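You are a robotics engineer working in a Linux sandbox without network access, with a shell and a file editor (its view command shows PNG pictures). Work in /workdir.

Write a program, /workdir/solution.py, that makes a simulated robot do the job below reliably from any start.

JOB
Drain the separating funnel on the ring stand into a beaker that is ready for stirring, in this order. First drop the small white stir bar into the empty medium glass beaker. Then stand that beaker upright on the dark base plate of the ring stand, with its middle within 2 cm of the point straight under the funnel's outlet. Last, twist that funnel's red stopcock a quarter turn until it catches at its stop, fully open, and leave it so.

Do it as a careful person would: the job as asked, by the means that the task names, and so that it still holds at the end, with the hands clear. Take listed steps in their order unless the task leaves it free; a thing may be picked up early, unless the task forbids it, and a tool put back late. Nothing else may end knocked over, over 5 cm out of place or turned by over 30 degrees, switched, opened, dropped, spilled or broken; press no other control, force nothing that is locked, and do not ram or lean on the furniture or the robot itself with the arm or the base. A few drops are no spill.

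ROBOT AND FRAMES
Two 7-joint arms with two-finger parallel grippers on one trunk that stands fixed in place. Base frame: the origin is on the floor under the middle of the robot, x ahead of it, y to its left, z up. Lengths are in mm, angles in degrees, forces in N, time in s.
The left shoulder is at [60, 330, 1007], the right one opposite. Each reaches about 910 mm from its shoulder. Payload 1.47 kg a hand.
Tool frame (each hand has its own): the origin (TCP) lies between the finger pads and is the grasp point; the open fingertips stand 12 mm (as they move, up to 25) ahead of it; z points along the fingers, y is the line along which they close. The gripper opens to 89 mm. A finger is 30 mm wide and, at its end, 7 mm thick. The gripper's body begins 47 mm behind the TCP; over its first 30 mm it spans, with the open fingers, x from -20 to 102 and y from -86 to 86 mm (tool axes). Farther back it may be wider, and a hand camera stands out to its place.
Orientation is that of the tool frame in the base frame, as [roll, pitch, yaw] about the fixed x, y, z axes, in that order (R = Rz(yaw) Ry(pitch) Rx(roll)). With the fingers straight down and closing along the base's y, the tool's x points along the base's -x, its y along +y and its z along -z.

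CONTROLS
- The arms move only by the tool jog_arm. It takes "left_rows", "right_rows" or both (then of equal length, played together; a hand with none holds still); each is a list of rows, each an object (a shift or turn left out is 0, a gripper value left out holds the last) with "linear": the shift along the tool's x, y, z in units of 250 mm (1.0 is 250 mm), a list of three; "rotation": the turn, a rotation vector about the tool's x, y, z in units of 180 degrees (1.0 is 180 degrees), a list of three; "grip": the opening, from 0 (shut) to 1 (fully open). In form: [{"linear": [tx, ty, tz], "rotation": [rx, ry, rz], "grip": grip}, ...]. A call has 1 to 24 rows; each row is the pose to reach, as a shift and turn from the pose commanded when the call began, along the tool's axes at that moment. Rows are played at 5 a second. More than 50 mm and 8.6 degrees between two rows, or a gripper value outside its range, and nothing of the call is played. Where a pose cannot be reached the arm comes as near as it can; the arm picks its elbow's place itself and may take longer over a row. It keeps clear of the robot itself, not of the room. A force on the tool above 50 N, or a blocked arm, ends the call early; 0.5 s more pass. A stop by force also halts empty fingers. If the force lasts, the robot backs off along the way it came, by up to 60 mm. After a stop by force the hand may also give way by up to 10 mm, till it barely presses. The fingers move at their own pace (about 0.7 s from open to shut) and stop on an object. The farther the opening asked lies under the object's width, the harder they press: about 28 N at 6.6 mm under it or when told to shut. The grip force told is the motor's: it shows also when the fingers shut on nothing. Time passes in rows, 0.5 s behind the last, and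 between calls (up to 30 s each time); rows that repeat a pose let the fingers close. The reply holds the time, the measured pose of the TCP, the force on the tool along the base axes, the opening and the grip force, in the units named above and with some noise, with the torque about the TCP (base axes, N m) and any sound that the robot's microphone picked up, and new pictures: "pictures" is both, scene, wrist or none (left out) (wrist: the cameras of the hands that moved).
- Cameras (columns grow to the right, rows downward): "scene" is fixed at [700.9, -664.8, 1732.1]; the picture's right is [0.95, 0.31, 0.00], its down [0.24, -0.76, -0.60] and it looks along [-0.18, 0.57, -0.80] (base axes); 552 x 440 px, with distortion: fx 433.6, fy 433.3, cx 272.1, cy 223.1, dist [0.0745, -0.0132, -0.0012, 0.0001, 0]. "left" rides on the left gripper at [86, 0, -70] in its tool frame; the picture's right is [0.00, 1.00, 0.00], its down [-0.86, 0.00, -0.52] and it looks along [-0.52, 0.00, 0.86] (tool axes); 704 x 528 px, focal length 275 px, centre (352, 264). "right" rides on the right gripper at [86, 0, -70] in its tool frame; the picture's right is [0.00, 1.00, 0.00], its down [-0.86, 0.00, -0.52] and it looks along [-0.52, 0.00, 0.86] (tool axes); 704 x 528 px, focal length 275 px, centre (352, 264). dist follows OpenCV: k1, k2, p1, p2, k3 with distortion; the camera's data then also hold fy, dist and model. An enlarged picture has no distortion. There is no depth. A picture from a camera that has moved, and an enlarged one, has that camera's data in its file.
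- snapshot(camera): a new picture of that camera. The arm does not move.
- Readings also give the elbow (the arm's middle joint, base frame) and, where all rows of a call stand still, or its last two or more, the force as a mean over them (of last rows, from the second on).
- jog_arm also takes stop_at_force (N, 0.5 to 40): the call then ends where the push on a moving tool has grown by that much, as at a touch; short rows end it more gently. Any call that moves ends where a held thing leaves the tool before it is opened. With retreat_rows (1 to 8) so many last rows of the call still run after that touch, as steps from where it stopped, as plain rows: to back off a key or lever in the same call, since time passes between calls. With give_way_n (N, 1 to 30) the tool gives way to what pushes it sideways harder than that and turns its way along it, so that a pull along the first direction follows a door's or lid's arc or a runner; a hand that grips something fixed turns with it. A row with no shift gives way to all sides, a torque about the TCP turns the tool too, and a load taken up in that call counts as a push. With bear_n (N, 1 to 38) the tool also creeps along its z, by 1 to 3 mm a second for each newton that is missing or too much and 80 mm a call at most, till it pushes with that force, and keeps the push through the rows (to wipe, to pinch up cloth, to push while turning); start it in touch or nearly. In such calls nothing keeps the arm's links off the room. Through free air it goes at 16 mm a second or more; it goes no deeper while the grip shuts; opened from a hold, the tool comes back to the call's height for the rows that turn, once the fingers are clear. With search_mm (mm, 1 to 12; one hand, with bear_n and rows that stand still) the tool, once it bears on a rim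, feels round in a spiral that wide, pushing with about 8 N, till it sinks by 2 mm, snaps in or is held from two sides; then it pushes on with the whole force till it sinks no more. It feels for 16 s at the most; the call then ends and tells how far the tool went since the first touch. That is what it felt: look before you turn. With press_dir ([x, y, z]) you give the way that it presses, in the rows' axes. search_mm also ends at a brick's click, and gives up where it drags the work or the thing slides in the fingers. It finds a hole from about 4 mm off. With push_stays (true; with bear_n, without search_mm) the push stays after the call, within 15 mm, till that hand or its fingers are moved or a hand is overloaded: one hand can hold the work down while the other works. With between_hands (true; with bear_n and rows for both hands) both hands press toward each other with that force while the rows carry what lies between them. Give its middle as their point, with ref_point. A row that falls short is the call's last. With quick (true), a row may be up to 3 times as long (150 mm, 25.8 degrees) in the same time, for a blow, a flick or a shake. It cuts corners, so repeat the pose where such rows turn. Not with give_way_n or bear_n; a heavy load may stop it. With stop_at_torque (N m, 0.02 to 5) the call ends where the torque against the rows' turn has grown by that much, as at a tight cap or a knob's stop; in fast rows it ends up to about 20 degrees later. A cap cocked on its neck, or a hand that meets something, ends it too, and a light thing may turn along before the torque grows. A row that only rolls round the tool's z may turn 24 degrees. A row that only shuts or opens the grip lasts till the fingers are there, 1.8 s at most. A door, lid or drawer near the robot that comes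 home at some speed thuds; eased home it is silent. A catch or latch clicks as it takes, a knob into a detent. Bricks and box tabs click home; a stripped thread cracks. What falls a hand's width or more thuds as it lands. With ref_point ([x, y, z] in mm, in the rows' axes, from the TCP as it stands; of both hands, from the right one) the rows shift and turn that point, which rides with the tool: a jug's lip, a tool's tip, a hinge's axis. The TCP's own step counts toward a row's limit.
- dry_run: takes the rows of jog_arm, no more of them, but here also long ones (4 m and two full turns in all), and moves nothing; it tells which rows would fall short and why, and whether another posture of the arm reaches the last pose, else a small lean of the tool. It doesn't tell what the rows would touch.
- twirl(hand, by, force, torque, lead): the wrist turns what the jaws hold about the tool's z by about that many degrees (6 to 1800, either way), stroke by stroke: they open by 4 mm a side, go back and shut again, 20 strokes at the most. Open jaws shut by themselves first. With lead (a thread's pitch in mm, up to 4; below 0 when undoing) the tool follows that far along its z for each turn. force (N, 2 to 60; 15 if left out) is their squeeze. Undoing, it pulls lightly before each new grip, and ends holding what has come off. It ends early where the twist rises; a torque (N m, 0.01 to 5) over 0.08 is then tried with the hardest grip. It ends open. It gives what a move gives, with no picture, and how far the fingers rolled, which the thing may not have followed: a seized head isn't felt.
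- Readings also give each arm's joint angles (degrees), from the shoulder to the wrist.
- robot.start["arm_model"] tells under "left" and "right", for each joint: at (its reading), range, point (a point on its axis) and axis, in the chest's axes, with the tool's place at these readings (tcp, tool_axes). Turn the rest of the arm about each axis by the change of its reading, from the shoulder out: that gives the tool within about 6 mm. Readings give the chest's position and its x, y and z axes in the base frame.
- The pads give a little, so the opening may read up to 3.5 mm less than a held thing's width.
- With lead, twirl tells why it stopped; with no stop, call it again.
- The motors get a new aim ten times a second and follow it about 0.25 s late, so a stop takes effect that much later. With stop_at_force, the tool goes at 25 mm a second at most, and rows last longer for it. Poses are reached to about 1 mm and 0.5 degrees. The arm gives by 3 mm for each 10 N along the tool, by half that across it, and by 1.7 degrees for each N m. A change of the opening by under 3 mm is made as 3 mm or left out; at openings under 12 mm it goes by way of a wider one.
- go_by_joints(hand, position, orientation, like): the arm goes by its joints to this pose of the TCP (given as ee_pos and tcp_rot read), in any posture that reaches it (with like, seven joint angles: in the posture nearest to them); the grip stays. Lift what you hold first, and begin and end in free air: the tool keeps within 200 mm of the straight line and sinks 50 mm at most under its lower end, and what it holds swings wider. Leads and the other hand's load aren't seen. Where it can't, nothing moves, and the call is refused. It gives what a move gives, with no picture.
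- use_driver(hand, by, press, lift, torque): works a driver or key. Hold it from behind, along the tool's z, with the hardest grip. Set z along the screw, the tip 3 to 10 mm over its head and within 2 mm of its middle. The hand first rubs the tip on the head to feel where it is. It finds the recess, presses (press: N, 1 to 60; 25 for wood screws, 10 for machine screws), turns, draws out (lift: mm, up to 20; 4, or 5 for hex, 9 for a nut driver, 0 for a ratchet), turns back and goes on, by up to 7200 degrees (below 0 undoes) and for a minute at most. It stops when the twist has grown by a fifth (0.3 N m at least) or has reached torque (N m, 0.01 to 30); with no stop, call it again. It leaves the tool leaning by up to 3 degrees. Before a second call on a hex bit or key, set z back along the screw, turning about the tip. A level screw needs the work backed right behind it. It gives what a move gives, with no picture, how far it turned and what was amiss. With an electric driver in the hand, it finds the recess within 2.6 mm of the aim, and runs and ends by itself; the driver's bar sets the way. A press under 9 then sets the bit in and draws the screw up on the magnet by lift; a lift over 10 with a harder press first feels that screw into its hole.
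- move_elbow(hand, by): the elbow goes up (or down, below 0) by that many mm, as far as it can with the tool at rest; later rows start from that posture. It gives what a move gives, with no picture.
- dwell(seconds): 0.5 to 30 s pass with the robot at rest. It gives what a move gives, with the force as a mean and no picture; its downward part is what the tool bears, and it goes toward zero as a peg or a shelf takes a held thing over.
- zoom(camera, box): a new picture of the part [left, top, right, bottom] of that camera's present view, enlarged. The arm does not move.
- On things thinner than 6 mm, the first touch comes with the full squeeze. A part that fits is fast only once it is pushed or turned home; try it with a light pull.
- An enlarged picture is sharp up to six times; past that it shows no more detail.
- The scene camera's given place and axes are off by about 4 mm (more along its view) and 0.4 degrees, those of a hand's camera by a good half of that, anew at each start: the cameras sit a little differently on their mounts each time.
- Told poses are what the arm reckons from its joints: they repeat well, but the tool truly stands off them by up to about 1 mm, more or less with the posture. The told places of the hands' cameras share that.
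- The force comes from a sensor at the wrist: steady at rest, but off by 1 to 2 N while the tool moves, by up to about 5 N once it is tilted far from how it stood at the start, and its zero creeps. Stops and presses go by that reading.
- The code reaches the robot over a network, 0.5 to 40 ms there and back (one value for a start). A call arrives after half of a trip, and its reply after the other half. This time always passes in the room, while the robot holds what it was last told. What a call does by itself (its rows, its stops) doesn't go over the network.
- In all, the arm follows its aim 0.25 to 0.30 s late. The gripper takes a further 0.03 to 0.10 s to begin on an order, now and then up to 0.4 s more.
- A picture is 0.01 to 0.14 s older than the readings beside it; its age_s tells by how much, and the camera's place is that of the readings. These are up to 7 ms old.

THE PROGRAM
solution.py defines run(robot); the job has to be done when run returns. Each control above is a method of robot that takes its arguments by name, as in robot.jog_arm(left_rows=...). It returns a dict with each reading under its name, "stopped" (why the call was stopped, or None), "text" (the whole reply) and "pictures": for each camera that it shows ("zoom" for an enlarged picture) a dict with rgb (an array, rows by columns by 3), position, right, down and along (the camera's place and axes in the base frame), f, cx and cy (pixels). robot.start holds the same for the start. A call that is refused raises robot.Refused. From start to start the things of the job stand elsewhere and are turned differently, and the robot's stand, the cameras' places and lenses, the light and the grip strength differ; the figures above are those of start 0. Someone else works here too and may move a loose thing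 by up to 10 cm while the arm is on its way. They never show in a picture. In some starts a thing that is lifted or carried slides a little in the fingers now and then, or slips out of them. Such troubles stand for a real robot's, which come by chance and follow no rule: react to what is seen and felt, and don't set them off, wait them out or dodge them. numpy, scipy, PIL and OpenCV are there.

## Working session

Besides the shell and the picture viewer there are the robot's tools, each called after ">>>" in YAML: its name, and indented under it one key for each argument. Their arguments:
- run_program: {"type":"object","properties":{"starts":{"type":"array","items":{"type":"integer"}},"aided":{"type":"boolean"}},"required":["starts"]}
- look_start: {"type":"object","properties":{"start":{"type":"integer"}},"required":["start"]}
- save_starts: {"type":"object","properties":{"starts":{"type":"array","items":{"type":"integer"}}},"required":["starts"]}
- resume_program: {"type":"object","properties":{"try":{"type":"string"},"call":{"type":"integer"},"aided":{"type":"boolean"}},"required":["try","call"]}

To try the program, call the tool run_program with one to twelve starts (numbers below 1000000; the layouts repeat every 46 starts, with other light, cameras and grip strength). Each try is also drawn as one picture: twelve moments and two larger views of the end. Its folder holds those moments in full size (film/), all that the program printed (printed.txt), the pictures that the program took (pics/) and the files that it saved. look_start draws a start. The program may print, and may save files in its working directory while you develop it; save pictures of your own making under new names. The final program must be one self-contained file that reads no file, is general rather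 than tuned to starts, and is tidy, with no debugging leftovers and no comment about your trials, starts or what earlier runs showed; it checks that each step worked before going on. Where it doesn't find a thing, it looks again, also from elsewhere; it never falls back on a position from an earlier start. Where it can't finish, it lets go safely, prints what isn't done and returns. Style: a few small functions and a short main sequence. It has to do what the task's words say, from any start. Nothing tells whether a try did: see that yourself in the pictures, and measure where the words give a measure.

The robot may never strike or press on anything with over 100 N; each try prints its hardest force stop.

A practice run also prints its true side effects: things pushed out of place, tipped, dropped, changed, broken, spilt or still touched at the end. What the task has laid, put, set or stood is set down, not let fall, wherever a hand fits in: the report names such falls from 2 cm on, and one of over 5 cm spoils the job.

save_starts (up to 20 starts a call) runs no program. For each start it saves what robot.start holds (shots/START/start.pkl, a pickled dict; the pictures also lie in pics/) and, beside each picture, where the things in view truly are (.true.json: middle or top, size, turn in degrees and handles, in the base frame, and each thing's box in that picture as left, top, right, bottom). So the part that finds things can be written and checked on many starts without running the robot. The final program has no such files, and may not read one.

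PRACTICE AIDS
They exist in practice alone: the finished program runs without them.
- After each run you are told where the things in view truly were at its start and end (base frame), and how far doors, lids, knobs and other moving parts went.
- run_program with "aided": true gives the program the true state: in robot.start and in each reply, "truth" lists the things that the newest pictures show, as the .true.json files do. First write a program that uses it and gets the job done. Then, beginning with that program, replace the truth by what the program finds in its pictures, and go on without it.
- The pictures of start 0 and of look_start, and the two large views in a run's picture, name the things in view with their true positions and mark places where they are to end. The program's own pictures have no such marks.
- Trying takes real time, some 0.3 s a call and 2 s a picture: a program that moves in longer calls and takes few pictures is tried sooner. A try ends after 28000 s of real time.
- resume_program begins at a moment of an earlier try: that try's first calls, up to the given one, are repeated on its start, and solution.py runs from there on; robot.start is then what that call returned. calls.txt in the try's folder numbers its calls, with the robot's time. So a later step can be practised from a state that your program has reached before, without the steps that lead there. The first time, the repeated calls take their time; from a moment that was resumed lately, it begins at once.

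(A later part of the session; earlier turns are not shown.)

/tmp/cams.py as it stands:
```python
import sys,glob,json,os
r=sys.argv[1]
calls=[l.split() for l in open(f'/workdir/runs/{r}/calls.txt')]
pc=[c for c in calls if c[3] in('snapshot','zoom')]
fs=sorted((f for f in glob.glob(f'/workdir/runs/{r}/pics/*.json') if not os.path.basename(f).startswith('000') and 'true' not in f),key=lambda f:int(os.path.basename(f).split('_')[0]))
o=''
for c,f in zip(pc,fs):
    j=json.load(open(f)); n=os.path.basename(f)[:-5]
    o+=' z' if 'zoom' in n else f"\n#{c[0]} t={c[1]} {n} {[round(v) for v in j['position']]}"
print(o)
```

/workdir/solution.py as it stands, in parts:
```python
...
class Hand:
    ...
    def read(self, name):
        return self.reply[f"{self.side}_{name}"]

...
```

View /tmp/m.png

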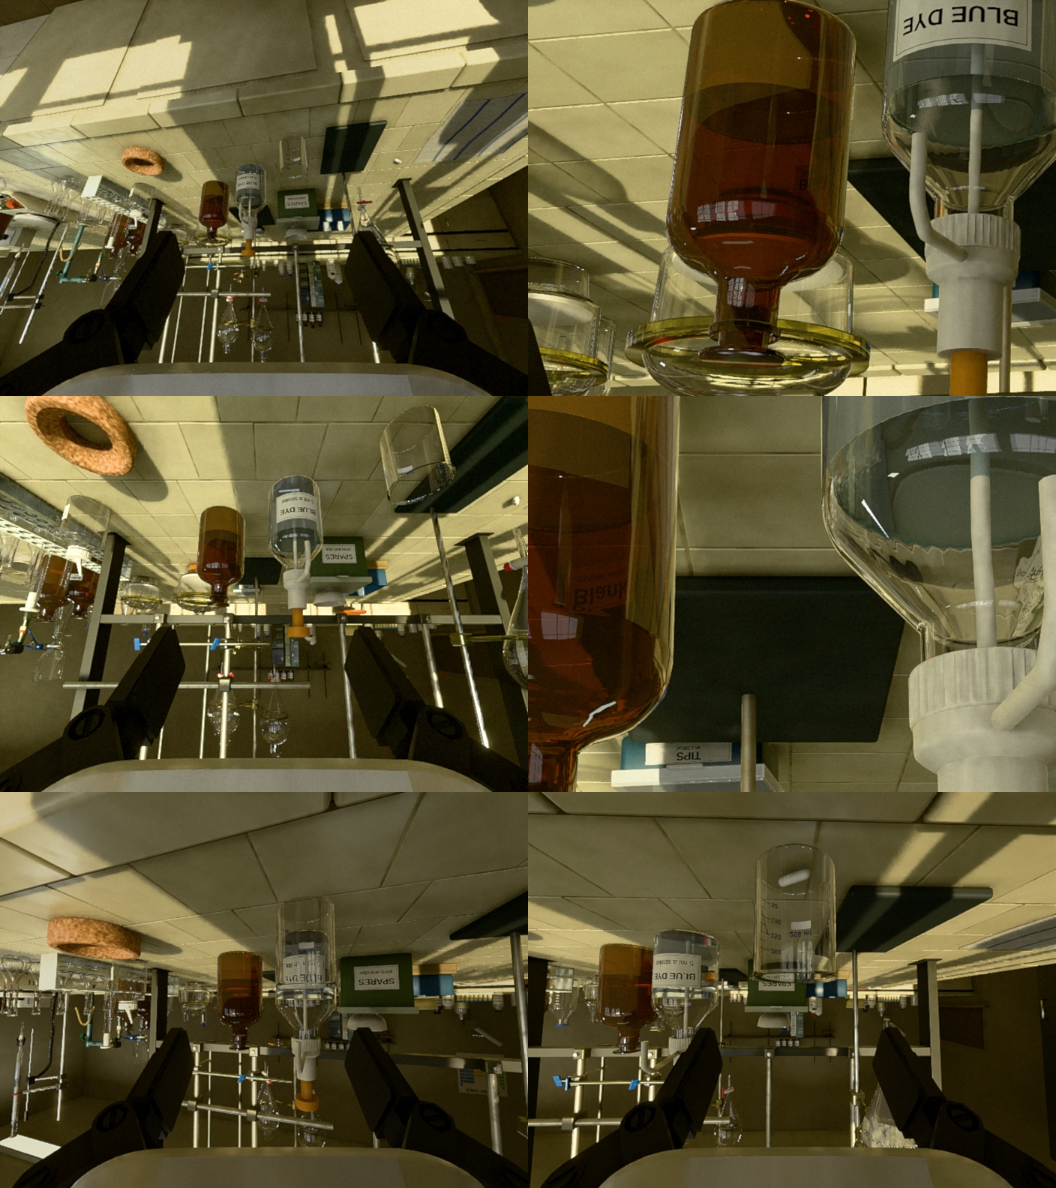

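>>> run_program:
  starts: [198,199,200,201,202,203,204,205,206,207,208]

```text
start 198: the program ran to its end; ended at 183 s after 137 calls; force stops 0; side effects: none; picture: runs/034_start198/film.png
truly, at the start (base frame, mm): magnetic stir bar middle [620.0, 118.0, 904.0], turned 54.0 degrees; medium glass beaker middle [652.0, -304.0, 947.0], turned -43.0 degrees; ring stand base top [740.0, 20.0, 912.0], turned -90.0 degrees; ring stand stopcock middle [734.0, 20.0, 1084.0], turned to 0.0 degrees (shut 0.0, open 90.0)
truly, at the end (base frame, mm): magnetic stir bar middle [720.0, 29.0, 920.0], turned 67.0 degrees; medium glass beaker middle [738.0, 20.0, 959.0], turned -18.0 degrees; ring stand base top [740.0, 20.0, 912.0], turned -90.0 degrees; ring stand stopcock middle [734.0, 20.0, 1085.0], turned to 90.0 degrees (shut 0.0, open 90.0); separating funnel middle [740.0, 20.0, 1163.0], turned 0.0 degrees; ring stand middle [770.0, 20.0, 1150.0], turned -90.0 degrees; glass cloth middle [752.0, 348.0, 901.0], its own corners [[621.0, 465.0, 903.0], [633.0, 226.0, 901.0], [875.0, 236.0, 902.0], [863.0, 475.0, 901.0]], 100% lying open; dispenser head middle [789.0, -280.0, 1022.0], turned -90.0 degrees; dispenser piston middle [830.0, -280.0, 1166.0], slid to -0.0 (shut 0.0, open 30.0); dye bottle middle [830.0, -280.0, 992.0], turned -90.0 degrees
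truly, parts that move: ring stand stopcock turns from 0 (shut) to 90 (open) degrees: 0 at the start, 0 to 90 on the way, 90 at the end; dispenser piston slides from 0 (shut) to 30 (open) mm: -0 at the start, -0 to -0 on the way, -0 at the end

start 199: the program ran to its end; ended at 183 s after 144 calls; force stops 0; side effects: none; picture: runs/034_start199/film.png
truly, at the start (base frame, mm): magnetic stir bar middle [566.0, 69.0, 904.0], turned 159.0 degrees; medium glass beaker middle [707.0, -155.0, 947.0], turned -91.0 degrees; ring stand base top [690.0, 20.0, 912.0], turned -90.0 degrees; ring stand stopcock middle [684.0, 20.0, 1084.0], turned to 0.0 degrees (shut 0.0, open 90.0); separating funnel middle [690.0, 20.0, 1161.0], turned 0.0 degrees; dispenser piston middle [780.0, -280.0, 1166.0], slid to -0.0 (shut 0.0, open 30.0)
truly, at the end (base frame, mm): magnetic stir bar middle [700.0, 23.0, 920.0], turned 133.0 degrees; medium glass beaker middle [686.0, 19.0, 959.0], turned -76.0 degrees; ring stand base top [690.0, 20.0, 912.0], turned -90.0 degrees; ring stand stopcock middle [684.0, 20.0, 1085.0], turned to 90.0 degrees (shut 0.0, open 90.0); separating funnel middle [690.0, 20.0, 1163.0], turned 0.0 degrees; ring stand middle [720.0, 20.0, 1150.0], turned -90.0 degrees; glass cloth middle [702.0, 348.0, 901.0], its own corners [[571.0, 465.0, 903.0], [583.0, 226.0, 901.0], [825.0, 236.0, 902.0], [813.0, 475.0, 901.0]], 100% lying open; dispenser head middle [739.0, -280.0, 1022.0], turned -90.0 degrees; dispenser piston middle [780.0, -280.0, 1166.0], slid to -0.0 (shut 0.0, open 30.0); dye bottle middle [780.0, -280.0, 992.0], turned -90.0 degrees
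truly, parts that move: ring stand stopcock turns from 0 (shut) to 90 (open) degrees: 0 at the start, 0 to 90 on the way, 90 at the end; dispenser piston slides from 0 (shut) to 30 (open) mm: -0 at the start, -0 to -0 on the way, -0 at the end

start 200: the program ran to its end; ended at 224 s after 172 calls; force stops 0; side effects: none; picture: runs/034_start200/film.png
truly, at the start (base frame, mm): magnetic stir bar middle [878.0, 119.0, 904.0], turned 93.0 degrees; medium glass beaker middle [687.0, -202.0, 947.0], turned -94.0 degrees; ring stand base top [740.0, 20.0, 912.0], turned -90.0 degrees; ring stand stopcock middle [734.0, 20.0, 1084.0], turned to 0.0 degrees (shut 0.0, open 90.0)
truly, at the end (base frame, mm): magnetic stir bar middle [750.0, 15.0, 920.0], turned 149.0 degrees; medium glass beaker middle [742.0, 19.0, 959.0], turned -82.0 degrees; ring stand base top [740.0, 20.0, 912.0], turned -90.0 degrees; ring stand stopcock middle [734.0, 20.0, 1085.0], turned to 90.0 degrees (shut 0.0, open 90.0); separating funnel middle [740.0, 20.0, 1163.0], turned 0.0 degrees; ring stand middle [770.0, 20.0, 1150.0], turned -90.0 degrees; glass cloth middle [752.0, 348.0, 901.0], its own corners [[621.0, 465.0, 903.0], [633.0, 226.0, 901.0], [875.0, 236.0, 902.0], [863.0, 475.0, 901.0]], 100% lying open; dispenser head middle [789.0, -280.0, 1022.0], turned -90.0 degrees; dispenser piston middle [830.0, -280.0, 1166.0], slid to -0.0 (shut 0.0, open 30.0); dye bottle middle [830.0, -280.0, 992.0], turned -90.0 degrees
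truly, parts that move: ring stand stopcock turns from 0 (shut) to 90 (open) degrees: 0 at the start, 0 to 90 on the way, 90 at the end; dispenser piston slides from 0 (shut) to 30 (open) mm: -0 at the start, -0 to -0 on the way, -0 at the end

start 201: the program ran to its end; ended at 281 s after 215 calls; force stops 0; side effects: none; picture: runs/034_start201/film.png
truly, at the start (base frame, mm): magnetic stir bar middle [897.0, 213.0, 904.0], turned -59.0 degrees; medium glass beaker middle [836.0, -73.0, 947.0], turned -49.0 degrees; ring stand base top [790.0, 70.0, 912.0], turned -90.0 degrees; ring stand stopcock middle [784.0, 70.0, 1084.0], turned to 0.0 degrees (shut 0.0, open 90.0); separating funnel middle [790.0, 70.0, 1161.0], turned 0.0 degrees
truly, at the end (base frame, mm): magnetic stir bar middle [789.0, 79.0, 920.0], turned 148.0 degrees; medium glass beaker middle [790.0, 71.0, 959.0], turned -48.0 degrees; ring stand base top [790.0, 70.0, 912.0], turned -90.0 degrees; ring stand stopcock middle [784.0, 70.0, 1085.0], turned to 90.0 degrees (shut 0.0, open 90.0); separating funnel middle [790.0, 70.0, 1163.0], turned 0.0 degrees; ring stand middle [820.0, 70.0, 1150.0], turned -90.0 degrees; glass cloth middle [802.0, 398.0, 901.0], its own corners [[671.0, 515.0, 903.0], [683.0, 276.0, 901.0], [925.0, 286.0, 902.0], [913.0, 525.0, 901.0]], 100% lying open; dispenser head middle [840.0, -230.0, 1022.0], turned -90.0 degrees; dispenser piston middle [880.0, -230.0, 1166.0], slid to -0.0 (shut 0.0, open 30.0); dye bottle middle [880.0, -230.0, 992.0], turned -90.0 degrees
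truly, parts that move: ring stand stopcock turns from 0 (shut) to 90 (open) degrees: 0 at the start, 0 to 90 on the way, 90 at the end; dispenser piston slides from 0 (shut) to 30 (open) mm: -0 at the start, -0 to -0 on the way, -0 at the end

start 202: the program ran to its end; ended at 185 s after 137 calls; force stops 0; side effects: none; picture: runs/034_start202/film.png
truly, at the start (base frame, mm): magnetic stir bar middle [711.0, 123.0, 904.0], turned -136.0 degrees; medium glass beaker middle [635.0, -345.0, 947.0], turned 170.0 degrees; ring stand base top [740.0, 20.0, 912.0], turned -90.0 degrees; ring stand stopcock middle [734.0, 20.0, 1084.0], turned to 0.0 degrees (shut 0.0, open 90.0); separating funnel middle [740.0, 20.0, 1161.0], turned 0.0 degrees
truly, at the end (base frame, mm): magnetic stir bar middle [741.0, 14.0, 920.0], turned 138.0 degrees; medium glass beaker middle [740.0, 19.0, 959.0], turned -161.0 degrees; ring stand base top [740.0, 20.0, 912.0], turned -90.0 degrees; ring stand stopcock middle [734.0, 20.0, 1085.0], turned to 90.0 degrees (shut 0.0, open 90.0); separating funnel middle [740.0, 20.0, 1163.0], turned 0.0 degrees; ring stand middle [770.0, 20.0, 1150.0], turned -90.0 degrees; glass cloth middle [752.0, 348.0, 901.0], its own corners [[621.0, 465.0, 903.0], [633.0, 226.0, 901.0], [875.0, 236.0, 902.0], [863.0, 475.0, 901.0]], 100% lying open; dispenser head middle [789.0, -280.0, 1022.0], turned -90.0 degrees; dispenser piston middle [830.0, -280.0, 1166.0], slid to -0.0 (shut 0.0, open 30.0); dye bottle middle [830.0, -280.0, 992.0], turned -90.0 degrees
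truly, parts that move: ring stand stopcock turns from 0 (shut) to 90 (open) degrees: 0 at the start, 0 to 90 on the way, 90 at the end; dispenser piston slides from 0 (shut) to 30 (open) mm: -0 at the start, -0 to -0 on the way, -0 at the end

start 203: the program ran to its end; ended at 203 s after 154 calls; force stops 0; side effects: none; picture: runs/034_start203/film.png
truly, at the start (base frame, mm): magnetic stir bar middle [657.0, 206.0, 904.0], turned -72.0 degrees; medium glass beaker middle [783.0, -149.0, 947.0], turned 56.0 degrees; ring stand base top [740.0, 20.0, 912.0], turned -90.0 degrees; ring stand stopcock middle [734.0, 20.0, 1084.0], turned to 0.0 degrees (shut 0.0, open 90.0); separating funnel middle [740.0, 20.0, 1161.0], turned 0.0 degrees
truly, at the end (base frame, mm): magnetic stir bar middle [736.0, 21.0, 920.0], turned 128.0 degrees; medium glass beaker middle [742.0, 20.0, 959.0], turned 71.0 degrees; ring stand base top [740.0, 20.0, 912.0], turned -90.0 degrees; ring stand stopcock middle [734.0, 20.0, 1085.0], turned to 90.0 degrees (shut 0.0, open 90.0); separating funnel middle [740.0, 20.0, 1163.0], turned 0.0 degrees; ring stand middle [770.0, 20.0, 1150.0], turned -90.0 degrees; glass cloth middle [752.0, 348.0, 901.0], its own corners [[621.0, 465.0, 903.0], [633.0, 226.0, 901.0], [875.0, 236.0, 902.0], [863.0, 475.0, 901.0]], 100% lying open; dispenser head middle [789.0, -280.0, 1022.0], turned -90.0 degrees; dispenser piston middle [830.0, -280.0, 1166.0], slid to -0.0 (shut 0.0, open 30.0); dye bottle middle [830.0, -280.0, 992.0], turned -90.0 degrees
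truly, parts that move: ring stand stopcock turns from 0 (shut) to 90 (open) degrees: 0 at the start, 0 to 90 on the way, 90 at the end; dispenser piston slides from 0 (shut) to 30 (open) mm: -0 at the start, -0 to -0 on the way, -0 at the end

start 204: the program ran to its end; ended at 147 s after 114 calls; force stops 0; side effects: none; picture: runs/034_start204/film.png
truly, at the start (base frame, mm): magnetic stir bar middle [678.0, 228.0, 904.0], turned 4.0 degrees; medium glass beaker middle [631.0, -127.0, 947.0], turned -159.0 degrees; ring stand base top [740.0, 70.0, 912.0], turned -90.0 degrees; ring stand stopcock middle [734.0, 70.0, 1084.0], turned to 0.0 degrees (shut 0.0, open 90.0); separating funnel middle [740.0, 70.0, 1161.0], turned 0.0 degrees
truly, at the end (base frame, mm): magnetic stir bar middle [745.0, 80.0, 920.0], turned -121.0 degrees; medium glass beaker middle [741.0, 67.0, 959.0], turned -149.0 degrees; ring stand base top [740.0, 70.0, 912.0], turned -90.0 degrees; ring stand stopcock middle [734.0, 70.0, 1085.0], turned to 90.0 degrees (shut 0.0, open 90.0); separating funnel middle [740.0, 70.0, 1163.0], turned 0.0 degrees; ring stand middle [770.0, 70.0, 1150.0], turned -90.0 degrees; glass cloth middle [752.0, 398.0, 901.0], its own corners [[621.0, 515.0, 903.0], [633.0, 276.0, 901.0], [875.0, 286.0, 902.0], [863.0, 525.0, 901.0]], 100% lying open; dispenser head middle [790.0, -230.0, 1022.0], turned -90.0 degrees; dispenser piston middle [830.0, -230.0, 1166.0], slid to -0.0 (shut 0.0, open 30.0); dye bottle middle [830.0, -230.0, 992.0], turned -90.0 degrees
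truly, parts that move: ring stand stopcock turns from 0 (shut) to 90 (open) degrees: 0 at the start, 0 to 90 on the way, 90 at the end; dispenser piston slides from 0 (shut) to 30 (open) mm: -0 at the start, -0 to -0 on the way, -0 at the end

start 205: the program ran to its end; ended at 182 s after 137 calls; force stops 0; side effects: none; picture: runs/034_start205/film.png
truly, at the start (base frame, mm): magnetic stir bar middle [750.0, 175.0, 904.0], turned 139.0 degrees; medium glass beaker middle [769.0, -132.0, 947.0], turned 95.0 degrees; ring stand base top [740.0, 20.0, 912.0], turned -90.0 degrees; ring stand stopcock middle [734.0, 20.0, 1084.0], turned to 0.0 degrees (shut 0.0, open 90.0)
truly, at the end (base frame, mm): magnetic stir bar middle [752.0, 13.0, 920.0], turned -25.0 degrees; medium glass beaker middle [741.0, 20.0, 959.0], turned 107.0 degrees; ring stand base top [740.0, 20.0, 912.0], turned -90.0 degrees; ring stand stopcock middle [734.0, 20.0, 1085.0], turned to 90.0 degrees (shut 0.0, open 90.0); separating funnel middle [740.0, 20.0, 1163.0], turned 0.0 degrees; ring stand middle [770.0, 20.0, 1150.0], turned -90.0 degrees; glass cloth middle [752.0, 348.0, 901.0], its own corners [[621.0, 465.0, 903.0], [633.0, 226.0, 901.0], [875.0, 236.0, 902.0], [863.0, 475.0, 901.0]], 100% lying open; dispenser head middle [789.0, -280.0, 1022.0], turned -90.0 degrees; dispenser piston middle [830.0, -280.0, 1166.0], slid to -0.0 (shut 0.0, open 30.0); dye bottle middle [830.0, -280.0, 992.0], turned -90.0 degrees
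truly, parts that move: ring stand stopcock turns from 0 (shut) to 90 (open) degrees: 0 at the start, 0 to 90 on the way, 90 at the end; dispenser piston slides from 0 (shut) to 30 (open) mm: -0 at the start, -0 to -0 on the way, -0 at the end

start 206: the program ran to its end; ended at 188 s after 137 calls; force stops 0; side effects: none; picture: runs/034_start206/film.png
truly, at the start (base frame, mm): magnetic stir bar middle [661.0, 344.0, 904.0], turned -98.0 degrees; medium glass beaker middle [692.0, -277.0, 947.0], turned 51.0 degrees; ring stand base top [790.0, 20.0, 912.0], turned -90.0 degrees; ring stand stopcock middle [784.0, 20.0, 1084.0], turned to 0.0 degrees (shut 0.0, open 90.0)
truly, at the end (base frame, mm): magnetic stir bar middle [805.0, 15.0, 920.0], turned -50.0 degrees; medium glass beaker middle [791.0, 20.0, 959.0], turned 72.0 degrees; ring stand base top [790.0, 20.0, 912.0], turned -90.0 degrees; ring stand stopcock middle [784.0, 20.0, 1085.0], turned to 90.0 degrees (shut 0.0, open 90.0); separating funnel middle [790.0, 20.0, 1163.0], turned 0.0 degrees; ring stand middle [820.0, 20.0, 1150.0], turned -90.0 degrees; glass cloth middle [802.0, 348.0, 901.0], its own corners [[671.0, 465.0, 903.0], [683.0, 226.0, 901.0], [925.0, 236.0, 902.0], [913.0, 475.0, 901.0]], 100% lying open; dispenser head middle [839.0, -280.0, 1022.0], turned -90.0 degrees; dispenser piston middle [880.0, -280.0, 1166.0], slid to -0.0 (shut 0.0, open 30.0); dye bottle middle [880.0, -280.0, 992.0], turned -90.0 degrees
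truly, parts that move: ring stand stopcock turns from 0 (shut) to 90 (open) degrees: 0 at the start, 0 to 90 on the way, 90 at the end; dispenser piston slides from 0 (shut) to 30 (open) mm: -0 at the start, -0 to -0 on the way, -0 at the end

start 207: the program ran to its end; ended at 174 s after 137 calls; force stops 0; side effects: none; picture: runs/034_start207/film.png
truly, at the start (base frame, mm): magnetic stir bar middle [696.0, 145.0, 904.0], turned 172.0 degrees; medium glass beaker middle [752.0, -191.0, 947.0], turned 105.0 degrees; ring stand base top [740.0, -30.0, 912.0], turned -90.0 degrees; ring stand stopcock middle [734.0, -30.0, 1084.0], turned to 0.0 degrees (shut 0.0, open 90.0)
truly, at the end (base frame, mm): magnetic stir bar middle [745.0, -29.0, 920.0], turned -85.0 degrees; medium glass beaker middle [736.0, -30.0, 959.0], turned 118.0 degrees; ring stand base top [740.0, -30.0, 912.0], turned -90.0 degrees; ring stand stopcock middle [734.0, -30.0, 1085.0], turned to 90.0 degrees (shut 0.0, open 90.0); separating funnel middle [740.0, -30.0, 1163.0], turned 0.0 degrees; ring stand middle [770.0, -30.0, 1150.0], turned -90.0 degrees; glass cloth middle [752.0, 298.0, 901.0], its own corners [[621.0, 415.0, 903.0], [633.0, 176.0, 901.0], [875.0, 186.0, 902.0], [863.0, 425.0, 901.0]], 100% lying open; dispenser head middle [789.0, -330.0, 1022.0], turned -90.0 degrees; dispenser piston middle [830.0, -330.0, 1166.0], slid to -0.0 (shut 0.0, open 30.0); dye bottle middle [830.0, -330.0, 992.0], turned -90.0 degrees
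truly, parts that move: ring stand stopcock turns from 0 (shut) to 90 (open) degrees: 0 at the start, 0 to 90 on the way, 90 at the end; dispenser piston slides from 0 (shut) to 30 (open) mm: -0 at the start, -0 to -0 on the way, -0 at the end

start 208: the program ran to its end; ended at 200 s after 155 calls; force stops 0; side effects: none; picture: runs/034_start208/film.png
truly, at the start (base frame, mm): magnetic stir bar middle [818.0, 204.0, 904.0], turned 161.0 degrees; medium glass beaker middle [624.0, -335.0, 947.0], turned 27.0 degrees; ring stand base top [740.0, 20.0, 912.0], turned -90.0 degrees; ring stand stopcock middle [734.0, 20.0, 1084.0], turned to 0.0 degrees (shut 0.0, open 90.0); separating funnel middle [740.0, 20.0, 1161.0], turned 0.0 degrees
truly, at the end (base frame, mm): magnetic stir bar middle [733.0, 30.0, 920.0], turned -29.0 degrees; medium glass beaker middle [741.0, 21.0, 959.0], turned 52.0 degrees; ring stand base top [740.0, 20.0, 912.0], turned -90.0 degrees; ring stand stopcock middle [735.0, 20.0, 1085.0], turned to 90.0 degrees (shut 0.0, open 90.0); separating funnel middle [740.0, 20.0, 1163.0], turned 0.0 degrees; ring stand middle [770.0, 20.0, 1150.0], turned -90.0 degrees; glass cloth middle [752.0, 348.0, 901.0], its own corners [[621.0, 465.0, 903.0], [633.0, 226.0, 901.0], [875.0, 236.0, 902.0], [863.0, 475.0, 901.0]], 100% lying open; dispenser head middle [790.0, -280.0, 1022.0], turned -90.0 degrees; dispenser piston middle [830.0, -280.0, 1166.0], slid to -0.0 (shut 0.0, open 30.0); dye bottle middle [830.0, -280.0, 992.0], turned -90.0 degrees
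truly, parts that move: ring stand stopcock turns from 0 (shut) to 90 (open) degrees: 0 at the start, 0 to 90 on the way, 90 at the end; dispenser piston slides from 0 (shut) to 30 (open) mm: -0 at the start, -0 to -0 on the way, -0 at the end
```

```bash
cd /workdir && for s in 201 203 208; do echo == $s; cat runs/034_start$s/printed.txt; python3 /tmp/cams.py 034_start$s | awk 'NF{printf "%s %s%s%s%s %s; ", $1, substr($3,5,1), $4,$5,$6, NF-6}'; echo; done; cat runs/034_*/printed.txt | wc -c; md5sum solution.py
```

```text
== 201
#4 r[291,-130,1269] 1; #8 r[509,73,1194] 1; #12 r[589,74,998] 1; #16 r[589,159,1083] 1; #23 r[525,-164,1174] 12; #40 r[526,-24,1175] 1; #47 l[647,234,1236] 1; #51 r[631,-66,1062] 1; #55 r[668,-67,1014] 1; #67 r[488,-68,1063] 1; #78 l[860,245,1068] 1; #87 l[869,205,1070] 1; #106 r[525,-164,1174] 1; #113 l[647,236,1235] 1; #122 l[667,125,1040] 1; #138 l[736,-80,1130] 1; #146 l[688,-56,1169] 0; #151 r[489,-66,1062] 1; #155 r[527,-65,1012] 1; #167 r[586,40,1079] 1; #171 r[576,38,1074] 1; #175 r[612,45,1025] 1; #185 r[587,41,1074] 1; #189 r[508,71,1193] 1; #193 r[587,71,999] 1; #197 r[588,156,1084] 1; #200 r[588,156,1084] 1; #203 r[588,156,1084] 1; #214 r[586,70,1170] 1; 
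== 203
#4 r[292,-131,1269] 2; #9 r[458,19,1192] 1; #13 r[537,19,999] 1; #17 r[536,105,1084] 1; #24 r[477,-216,1173] 10; #40 l[600,185,1235] 1; #44 r[584,-127,1062] 1; #48 r[616,-131,1014] 1; #52 r[679,-112,1061] 1; #56 r[714,-117,1014] 1; #68 r[439,-109,1062] 1; #79 l[684,122,1039] 1; #95 l[688,-141,1125] 1; #103 l[641,-103,1169] 0; #108 r[439,-110,1061] 1; #112 r[474,-108,1013] 1; #124 r[538,-5,1074] 1; #128 r[460,18,1193] 1; #132 r[540,18,999] 1; #136 r[540,105,1084] 1; #139 r[540,105,1084] 1; #142 r[540,105,1084] 1; #153 r[538,19,1171] 1; 
== 208
#4 r[290,-130,1269] 2; #9 r[456,16,1194] 1; #13 r[537,15,998] 1; #17 r[536,101,1084] 1; #24 r[477,-215,1174] 1; #31 l[602,184,1236] 1; #35 r[434,-263,1060] 1; #39 r[467,-277,1014] 1; #51 r[440,-110,1060] 1; #62 l[848,193,1068] 1; #78 l[689,-142,1127] 1; #86 l[642,-110,1169] 0; #91 r[440,-110,1062] 1; #95 r[475,-109,1013] 1; #107 r[538,-5,1080] 1; #111 r[530,-8,1072] 1; #115 r[566,-3,1026] 1; #125 r[537,-4,1072] 1; #129 r[460,19,1194] 1; #133 r[540,21,999] 1; #137 r[541,106,1083] 1; #140 r[541,106,1083] 1; #143 r[541,106,1083] 1; #154 r[538,20,1172] 1; 
0
d98d556c67a892bd97fc100deec257a5  solution.py
```

>>> run_program:
  starts: [209,210,211,212,213,214,215,216,217,218,219]

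```text
start 209: the program ran to its end; ended at 226 s after 183 calls; force stops 0; side effects: none; picture: runs/035_start209/film.png
truly, at the start (base frame, mm): magnetic stir bar middle [653.0, 72.0, 904.0], turned 146.0 degrees; medium glass beaker middle [773.0, -184.0, 947.0], turned 155.0 degrees; ring stand base top [740.0, -30.0, 912.0], turned -90.0 degrees; ring stand stopcock middle [734.0, -30.0, 1084.0], turned to 0.0 degrees (shut 0.0, open 90.0)
truly, at the end (base frame, mm): magnetic stir bar middle [739.0, -39.0, 920.0], turned 2.0 degrees; medium glass beaker middle [741.0, -31.0, 959.0], turned 162.0 degrees; ring stand base top [740.0, -30.0, 912.0], turned -90.0 degrees; ring stand stopcock middle [734.0, -30.0, 1085.0], turned to 90.0 degrees (shut 0.0, open 90.0); separating funnel middle [740.0, -30.0, 1163.0], turned 0.0 degrees; ring stand middle [770.0, -30.0, 1150.0], turned -90.0 degrees; glass cloth middle [752.0, 298.0, 901.0], its own corners [[621.0, 415.0, 903.0], [633.0, 176.0, 901.0], [875.0, 186.0, 902.0], [863.0, 425.0, 901.0]], 100% lying open; dispenser head middle [789.0, -330.0, 1022.0], turned -90.0 degrees; dispenser piston middle [830.0, -330.0, 1166.0], slid to -0.0 (shut 0.0, open 30.0); dye bottle middle [830.0, -330.0, 992.0], turned -90.0 degrees
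truly, parts that move: ring stand stopcock turns from 0 (shut) to 90 (open) degrees: 0 at the start, 0 to 90 on the way, 90 at the end; dispenser piston slides from 0 (shut) to 30 (open) mm: -0 at the start, -0 to -0 on the way, -0 at the end

start 210: the program ran to its end; ended at 200 s after 149 calls; force stops 0; side effects: none; picture: runs/035_start210/film.png
truly, at the start (base frame, mm): magnetic stir bar middle [881.0, 204.0, 904.0], turned 45.0 degrees; medium glass beaker middle [627.0, -76.0, 947.0], turned 87.0 degrees; ring stand base top [740.0, 70.0, 912.0], turned -90.0 degrees; ring stand stopcock middle [734.0, 70.0, 1084.0], turned to 0.0 degrees (shut 0.0, open 90.0); separating funnel middle [740.0, 70.0, 1161.0], turned 0.0 degrees
truly, at the end (base frame, mm): magnetic stir bar middle [741.0, 71.0, 920.0], turned 151.0 degrees; medium glass beaker middle [740.0, 69.0, 959.0], turned 93.0 degrees; ring stand base top [740.0, 70.0, 912.0], turned -90.0 degrees; ring stand stopcock middle [734.0, 70.0, 1085.0], turned to 90.0 degrees (shut 0.0, open 90.0); separating funnel middle [740.0, 70.0, 1163.0], turned 0.0 degrees; ring stand middle [770.0, 70.0, 1150.0], turned -90.0 degrees; glass cloth middle [752.0, 398.0, 901.0], its own corners [[621.0, 515.0, 903.0], [633.0, 276.0, 901.0], [875.0, 286.0, 902.0], [863.0, 525.0, 901.0]], 100% lying open; dispenser head middle [790.0, -230.0, 1022.0], turned -90.0 degrees; dispenser piston middle [830.0, -230.0, 1166.0], slid to -0.0 (shut 0.0, open 30.0); dye bottle middle [830.0, -230.0, 992.0], turned -90.0 degrees
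truly, parts that move: ring stand stopcock turns from 0 (shut) to 90 (open) degrees: 0 at the start, 0 to 90 on the way, 90 at the end; dispenser piston slides from 0 (shut) to 30 (open) mm: -0 at the start, -0 to -0 on the way, -0 at the end

start 211: the program ran to its end; ended at 255 s after 190 calls; force stops 0; side effects: none; picture: runs/035_start211/film.png
truly, at the start (base frame, mm): magnetic stir bar middle [809.0, 133.0, 904.0], turned 87.0 degrees; medium glass beaker middle [771.0, -136.0, 947.0], turned -113.0 degrees; ring stand base top [740.0, 20.0, 912.0], turned -90.0 degrees; ring stand stopcock middle [734.0, 20.0, 1084.0], turned to 0.0 degrees (shut 0.0, open 90.0); separating funnel middle [740.0, 20.0, 1161.0], turned 0.0 degrees
truly, at the end (base frame, mm): magnetic stir bar middle [749.0, 17.0, 920.0], turned 149.0 degrees; medium glass beaker middle [737.0, 19.0, 959.0], turned -98.0 degrees; ring stand base top [740.0, 20.0, 912.0], turned -90.0 degrees; ring stand stopcock middle [734.0, 20.0, 1085.0], turned to 90.0 degrees (shut 0.0, open 90.0); separating funnel middle [740.0, 20.0, 1163.0], turned 0.0 degrees; ring stand middle [770.0, 20.0, 1150.0], turned -90.0 degrees; glass cloth middle [752.0, 348.0, 901.0], its own corners [[621.0, 465.0, 903.0], [633.0, 226.0, 901.0], [875.0, 236.0, 902.0], [863.0, 475.0, 901.0]], 100% lying open; dispenser head middle [789.0, -280.0, 1022.0], turned -90.0 degrees; dispenser piston middle [830.0, -280.0, 1166.0], slid to -0.0 (shut 0.0, open 30.0); dye bottle middle [830.0, -280.0, 992.0], turned -90.0 degrees
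truly, parts that move: ring stand stopcock turns from 0 (shut) to 90 (open) degrees: 0 at the start, 0 to 90 on the way, 90 at the end; dispenser piston slides from 0 (shut) to 30 (open) mm: -0 at the start, -0 to -0 on the way, -0 at the end

start 212: the program ran to its end; ended at 273 s after 202 calls; force stops 0; side effects: none; picture: runs/035_start212/film.png
truly, at the start (base frame, mm): magnetic stir bar middle [606.0, 361.0, 904.0], turned 125.0 degrees; medium glass beaker middle [743.0, -133.0, 947.0], turned -93.0 degrees; ring stand base top [740.0, 20.0, 912.0], turned -90.0 degrees; ring stand stopcock middle [734.0, 20.0, 1084.0], turned to 0.0 degrees (shut 0.0, open 90.0); separating funnel middle [740.0, 20.0, 1161.0], turned 0.0 degrees
truly, at the end (base frame, mm): magnetic stir bar middle [758.0, 14.0, 920.0], turned 71.0 degrees; medium glass beaker middle [740.0, 21.0, 959.0], turned -80.0 degrees; ring stand base top [740.0, 20.0, 912.0], turned -90.0 degrees; ring stand stopcock middle [734.0, 20.0, 1085.0], turned to 90.0 degrees (shut 0.0, open 90.0); separating funnel middle [740.0, 20.0, 1163.0], turned 0.0 degrees; ring stand middle [770.0, 20.0, 1150.0], turned -90.0 degrees; glass cloth middle [752.0, 348.0, 901.0], its own corners [[621.0, 465.0, 903.0], [633.0, 226.0, 901.0], [875.0, 236.0, 902.0], [863.0, 475.0, 901.0]], 100% lying open; dispenser head middle [789.0, -280.0, 1022.0], turned -90.0 degrees; dispenser piston middle [830.0, -280.0, 1166.0], slid to -0.0 (shut 0.0, open 30.0); dye bottle middle [830.0, -280.0, 992.0], turned -90.0 degrees
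truly, parts that move: ring stand stopcock turns from 0 (shut) to 90 (open) degrees: 0 at the start, 0 to 90 on the way, 90 at the end; dispenser piston slides from 0 (shut) to 30 (open) mm: -0 at the start, -0 to -0 on the way, -0 at the end

start 213: the program ran to its end; ended at 150 s after 114 calls; force stops 0; side effects: none; picture: runs/035_start213/film.png
truly, at the start (base frame, mm): magnetic stir bar middle [607.0, 389.0, 904.0], turned -31.0 degrees; medium glass beaker middle [627.0, -128.0, 947.0], turned 10.0 degrees; ring stand base top [740.0, 70.0, 912.0], turned -90.0 degrees; ring stand stopcock middle [734.0, 70.0, 1084.0], turned to 0.0 degrees (shut 0.0, open 90.0)
truly, at the end (base frame, mm): magnetic stir bar middle [746.0, 66.0, 920.0], turned -18.0 degrees; medium glass beaker middle [739.0, 68.0, 959.0], turned 21.0 degrees; ring stand base top [740.0, 70.0, 912.0], turned -90.0 degrees; ring stand stopcock middle [734.0, 70.0, 1085.0], turned to 90.0 degrees (shut 0.0, open 90.0); separating funnel middle [740.0, 70.0, 1163.0], turned 0.0 degrees; ring stand middle [770.0, 70.0, 1150.0], turned -90.0 degrees; glass cloth middle [752.0, 398.0, 901.0], its own corners [[621.0, 515.0, 903.0], [633.0, 276.0, 901.0], [875.0, 286.0, 902.0], [863.0, 525.0, 901.0]], 100% lying open; dispenser head middle [790.0, -230.0, 1022.0], turned -90.0 degrees; dispenser piston middle [830.0, -230.0, 1166.0], slid to -0.0 (shut 0.0, open 30.0); dye bottle middle [830.0, -230.0, 992.0], turned -90.0 degrees
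truly, parts that move: ring stand stopcock turns from 0 (shut) to 90 (open) degrees: 0 at the start, 0 to 90 on the way, 90 at the end; dispenser piston slides from 0 (shut) to 30 (open) mm: -0 at the start, -0 to -0 on the way, -0 at the end

start 214: the program ran to its end; ended at 176 s after 136 calls; force stops 0; side effects: none; picture: runs/035_start214/film.png
truly, at the start (base frame, mm): magnetic stir bar middle [575.0, 52.0, 904.0], turned 109.0 degrees; medium glass beaker middle [696.0, -196.0, 947.0], turned -161.0 degrees; ring stand base top [690.0, -30.0, 912.0], turned -90.0 degrees; ring stand stopcock middle [684.0, -30.0, 1084.0], turned to 0.0 degrees (shut 0.0, open 90.0); separating funnel middle [690.0, -30.0, 1161.0], turned 0.0 degrees
truly, at the end (base frame, mm): magnetic stir bar middle [697.0, -35.0, 920.0], turned 145.0 degrees; medium glass beaker middle [692.0, -30.0, 959.0], turned -148.0 degrees; ring stand base top [690.0, -30.0, 912.0], turned -90.0 degrees; ring stand stopcock middle [684.0, -30.0, 1085.0], turned to 90.0 degrees (shut 0.0, open 90.0); separating funnel middle [690.0, -30.0, 1163.0], turned 0.0 degrees; ring stand middle [720.0, -30.0, 1150.0], turned -90.0 degrees; glass cloth middle [702.0, 298.0, 901.0], its own corners [[571.0, 415.0, 903.0], [583.0, 176.0, 901.0], [825.0, 186.0, 902.0], [813.0, 425.0, 901.0]], 100% lying open; dispenser head middle [740.0, -330.0, 1022.0], turned -90.0 degrees; dispenser piston middle [780.0, -330.0, 1166.0], slid to -0.0 (shut 0.0, open 30.0); dye bottle middle [780.0, -330.0, 992.0], turned -90.0 degrees
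truly, parts that move: ring stand stopcock turns from 0 (shut) to 90 (open) degrees: 0 at the start, 0 to 90 on the way, 90 at the end; dispenser piston slides from 0 (shut) to 30 (open) mm: -0 at the start, -0 to -0 on the way, -0 at the end

start 215: the program ran to its end; ended at 274 s after 201 calls; force stops 0; side effects: none; picture: runs/035_start215/film.png
truly, at the start (base frame, mm): magnetic stir bar middle [631.0, -66.0, 904.0], turned 53.0 degrees; medium glass beaker middle [777.0, -136.0, 947.0], turned -101.0 degrees; ring stand base top [740.0, 20.0, 912.0], turned -90.0 degrees; ring stand stopcock middle [734.0, 20.0, 1084.0], turned to 0.0 degrees (shut 0.0, open 90.0); separating funnel middle [740.0, 20.0, 1161.0], turned 0.0 degrees
truly, at the end (base frame, mm): magnetic stir bar middle [749.0, 17.0, 920.0], turned -28.0 degrees; medium glass beaker middle [740.0, 19.0, 959.0], turned -88.0 degrees; ring stand base top [740.0, 20.0, 912.0], turned -90.0 degrees; ring stand stopcock middle [734.0, 20.0, 1085.0], turned to 90.0 degrees (shut 0.0, open 90.0); separating funnel middle [740.0, 20.0, 1163.0], turned 0.0 degrees; ring stand middle [770.0, 20.0, 1150.0], turned -90.0 degrees; glass cloth middle [752.0, 348.0, 901.0], its own corners [[621.0, 465.0, 903.0], [633.0, 226.0, 901.0], [875.0, 236.0, 902.0], [863.0, 475.0, 901.0]], 100% lying open; dispenser head middle [789.0, -280.0, 1022.0], turned -90.0 degrees; dispenser piston middle [830.0, -280.0, 1166.0], slid to -0.0 (shut 0.0, open 30.0); dye bottle middle [830.0, -280.0, 992.0], turned -90.0 degrees
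truly, parts that move: ring stand stopcock turns from 0 (shut) to 90 (open) degrees: 0 at the start, 0 to 90 on the way, 90 at the end; dispenser piston slides from 0 (shut) to 30 (open) mm: -0 at the start, -0 to -0 on the way, -0 at the end

start 216: the program ran to its end; ended at 189 s after 144 calls; force stops 0; side effects: none; picture: runs/035_start216/film.png
truly, at the start (base frame, mm): magnetic stir bar middle [696.0, 103.0, 904.0], turned 108.0 degrees; medium glass beaker middle [637.0, -335.0, 947.0], turned -104.0 degrees; ring stand base top [740.0, -30.0, 912.0], turned -90.0 degrees; ring stand stopcock middle [734.0, -30.0, 1084.0], turned to 0.0 degrees (shut 0.0, open 90.0); separating funnel middle [740.0, -30.0, 1161.0], turned 0.0 degrees
truly, at the end (base frame, mm): magnetic stir bar middle [750.0, -39.0, 920.0], turned 97.0 degrees; medium glass beaker middle [743.0, -30.0, 959.0], turned -81.0 degrees; ring stand base top [740.0, -30.0, 912.0], turned -90.0 degrees; ring stand stopcock middle [734.0, -30.0, 1085.0], turned to 90.0 degrees (shut 0.0, open 90.0); separating funnel middle [740.0, -30.0, 1163.0], turned 0.0 degrees; ring stand middle [770.0, -30.0, 1150.0], turned -90.0 degrees; glass cloth middle [752.0, 298.0, 901.0], its own corners [[621.0, 415.0, 903.0], [633.0, 176.0, 901.0], [875.0, 186.0, 902.0], [863.0, 425.0, 901.0]], 100% lying open; dispenser head middle [789.0, -330.0, 1022.0], turned -90.0 degrees; dispenser piston middle [830.0, -330.0, 1166.0], slid to -0.0 (shut 0.0, open 30.0); dye bottle middle [830.0, -330.0, 992.0], turned -90.0 degrees
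truly, parts that move: ring stand stopcock turns from 0 (shut) to 90 (open) degrees: 0 at the start, 0 to 90 on the way, 90 at the end; dispenser piston slides from 0 (shut) to 30 (open) mm: -0 at the start, -0 to -0 on the way, -0 at the end

start 217: the program ran to its end; ended at 181 s after 137 calls; force stops 0; side effects: none; picture: runs/035_start217/film.png
truly, at the start (base frame, mm): magnetic stir bar middle [624.0, 183.0, 904.0], turned 61.0 degrees; medium glass beaker middle [675.0, -231.0, 947.0], turned 87.0 degrees; ring stand base top [740.0, 20.0, 912.0], turned -90.0 degrees; ring stand stopcock middle [734.0, 20.0, 1084.0], turned to 0.0 degrees (shut 0.0, open 90.0); separating funnel middle [740.0, 20.0, 1161.0], turned 0.0 degrees
truly, at the end (base frame, mm): magnetic stir bar middle [748.0, 15.0, 920.0], turned 143.0 degrees; medium glass beaker middle [737.0, 21.0, 959.0], turned 108.0 degrees; ring stand base top [740.0, 20.0, 912.0], turned -90.0 degrees; ring stand stopcock middle [734.0, 20.0, 1085.0], turned to 90.0 degrees (shut 0.0, open 90.0); separating funnel middle [740.0, 20.0, 1163.0], turned 0.0 degrees; ring stand middle [770.0, 20.0, 1150.0], turned -90.0 degrees; glass cloth middle [752.0, 348.0, 901.0], its own corners [[621.0, 465.0, 903.0], [633.0, 226.0, 901.0], [875.0, 236.0, 902.0], [863.0, 475.0, 901.0]], 100% lying open; dispenser head middle [789.0, -280.0, 1022.0], turned -90.0 degrees; dispenser piston middle [830.0, -280.0, 1166.0], slid to -0.0 (shut 0.0, open 30.0); dye bottle middle [830.0, -280.0, 992.0], turned -90.0 degrees
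truly, parts that move: ring stand stopcock turns from 0 (shut) to 90 (open) degrees: 0 at the start, 0 to 90 on the way, 90 at the end; dispenser piston slides from 0 (shut) to 30 (open) mm: -0 at the start, -0 to -0 on the way, -0 at the end

start 218: the program ran to its end; ended at 197 s after 150 calls; force stops 0; side effects: none; picture: runs/035_start218/film.png
truly, at the start (base frame, mm): magnetic stir bar middle [556.0, 199.0, 904.0], turned -67.0 degrees; medium glass beaker middle [599.0, -203.0, 947.0], turned 13.0 degrees; ring stand base top [690.0, 20.0, 912.0], turned -90.0 degrees; ring stand stopcock middle [684.0, 20.0, 1084.0], turned to 0.0 degrees (shut 0.0, open 90.0); separating funnel middle [690.0, 20.0, 1161.0], turned 0.0 degrees
truly, at the end (base frame, mm): magnetic stir bar middle [676.0, 13.0, 920.0], turned 176.0 degrees; medium glass beaker middle [688.0, 20.0, 959.0], turned 29.0 degrees; ring stand base top [690.0, 20.0, 912.0], turned -90.0 degrees; ring stand stopcock middle [684.0, 20.0, 1085.0], turned to 90.0 degrees (shut 0.0, open 90.0); separating funnel middle [690.0, 20.0, 1163.0], turned 0.0 degrees; ring stand middle [720.0, 20.0, 1150.0], turned -90.0 degrees; glass cloth middle [702.0, 348.0, 901.0], its own corners [[571.0, 465.0, 903.0], [583.0, 226.0, 901.0], [825.0, 236.0, 902.0], [813.0, 475.0, 901.0]], 100% lying open; dispenser head middle [739.0, -280.0, 1022.0], turned -90.0 degrees; dispenser piston middle [780.0, -280.0, 1166.0], slid to -0.0 (shut 0.0, open 30.0); dye bottle middle [780.0, -280.0, 992.0], turned -90.0 degrees
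truly, parts that move: ring stand stopcock turns from 0 (shut) to 90 (open) degrees: 0 at the start, 0 to 90 on the way, 90 at the end; dispenser piston slides from 0 (shut) to 30 (open) mm: -0 at the start, -0 to -0 on the way, -0 at the end

start 219: the program ran to its end; ended at 193 s after 144 calls; force stops 0; side effects: none; picture: runs/035_start219/film.png
truly, at the start (base frame, mm): magnetic stir bar middle [735.0, 156.0, 904.0], turned 137.0 degrees; medium glass beaker middle [625.0, -349.0, 947.0], turned -1.0 degrees; ring stand base top [690.0, 20.0, 912.0], turned -90.0 degrees; ring stand stopcock middle [684.0, 20.0, 1084.0], turned to 0.0 degrees (shut 0.0, open 90.0); separating funnel middle [690.0, 20.0, 1161.0], turned 0.0 degrees; ring stand middle [720.0, 20.0, 1150.0], turned -90.0 degrees
truly, at the end (base frame, mm): magnetic stir bar middle [693.0, 41.0, 920.0], turned 176.0 degrees; medium glass beaker middle [692.0, 20.0, 959.0], turned 30.0 degrees; ring stand base top [690.0, 20.0, 912.0], turned -90.0 degrees; ring stand stopcock middle [684.0, 20.0, 1085.0], turned to 90.0 degrees (shut 0.0, open 90.0); separating funnel middle [690.0, 20.0, 1163.0], turned 0.0 degrees; ring stand middle [720.0, 20.0, 1150.0], turned -90.0 degrees; glass cloth middle [702.0, 348.0, 901.0], its own corners [[571.0, 465.0, 903.0], [583.0, 226.0, 901.0], [825.0, 236.0, 902.0], [813.0, 475.0, 901.0]], 100% lying open; dispenser head middle [739.0, -280.0, 1022.0], turned -90.0 degrees; dispenser piston middle [780.0, -280.0, 1166.0], slid to -0.0 (shut 0.0, open 30.0); dye bottle middle [780.0, -280.0, 992.0], turned -90.0 degrees
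truly, parts that move: ring stand stopcock turns from 0 (shut) to 90 (open) degrees: 0 at the start, 0 to 90 on the way, 90 at the end; dispenser piston slides from 0 (shut) to 30 (open) mm: -0 at the start, -0 to -0 on the way, -0 at the end
```

```bash
cd /workdir && md5sum solution.py && wc -l solution.py && python3 -c "import ast;ast.parse(open('solution.py').read());print('parses')" && grep -nE "open\(|truth|pickle|imwrite|np\.save|np\.load" solution.py; ls; ls -dt */ | head -30
```

```text
d98d556c67a892bd97fc100deec257a5  solution.py
841 solution.py
parses
__pycache__
body.py
data.py
dev.py
ev.py
kin.py
lg.sh
lib0.py
mk.sh
mont.py
pics
plan_check.py
runs
shots
solution.py
src
src_v1
src_v2
src_v3
src_v4
start0
tab.py
runs/
src_v4/
__pycache__/
src/
src_v3/
src_v2/
src_v1/
pics/
shots/
start0/
```

```bash
cd /workdir && find . -name calls.txt -printf '%T@ %p\n' | sort -n | tail -48 | while read t p; do echo "$p $(wc -l < $p)"; done
```

```text
./runs/031_start167/calls.txt 149
./runs/031_start172/calls.txt 149
./runs/032_start174/calls.txt 173
./runs/032_start175/calls.txt 172
./runs/032_start176/calls.txt 137
./runs/032_start177/calls.txt 171
./runs/032_start178/calls.txt 179
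./runs/032_start179/calls.txt 203
./runs/032_start180/calls.txt 136
./runs/032_start181/calls.txt 171
./runs/032_start182/calls.txt 166
./runs/032_start183/calls.txt 115
./runs/032_start184/calls.txt 189
./runs/032_start185/calls.txt 122
./runs/033_start186/calls.txt 115
./runs/033_start187/calls.txt 144
./runs/033_start188/calls.txt 136
./runs/033_start189/calls.txt 136
./runs/033_start190/calls.txt 137
./runs/033_start191/calls.txt 137
./runs/033_start192/calls.txt 150
./runs/033_start193/calls.txt 168
./runs/033_start194/calls.txt 114
./runs/033_start195/calls.txt 186
./runs/033_start196/calls.txt 136
./runs/033_start197/calls.txt 171
./runs/034_start198/calls.txt 137
./runs/034_start199/calls.txt 144
./runs/034_start200/calls.txt 172
./runs/034_start201/calls.txt 215
./runs/034_start202/calls.txt 137
./runs/034_start203/calls.txt 154
./runs/034_start204/calls.txt 114
./runs/034_start205/calls.txt 137
./runs/034_start206/calls.txt 137
./runs/034_start207/calls.txt 137
./runs/034_start208/calls.txt 155
./runs/035_start209/calls.txt 183
./runs/035_start210/calls.txt 149
./runs/035_start211/calls.txt 190
./runs/035_start212/calls.txt 202
./runs/035_start213/calls.txt 114
./runs/035_start214/calls.txt 136
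./runs/035_start215/calls.txt 201
./runs/035_start216/calls.txt 144
./runs/035_start217/calls.txt 137
./runs/035_start218/calls.txt 150
./runs/035_start219/calls.txt 144
```

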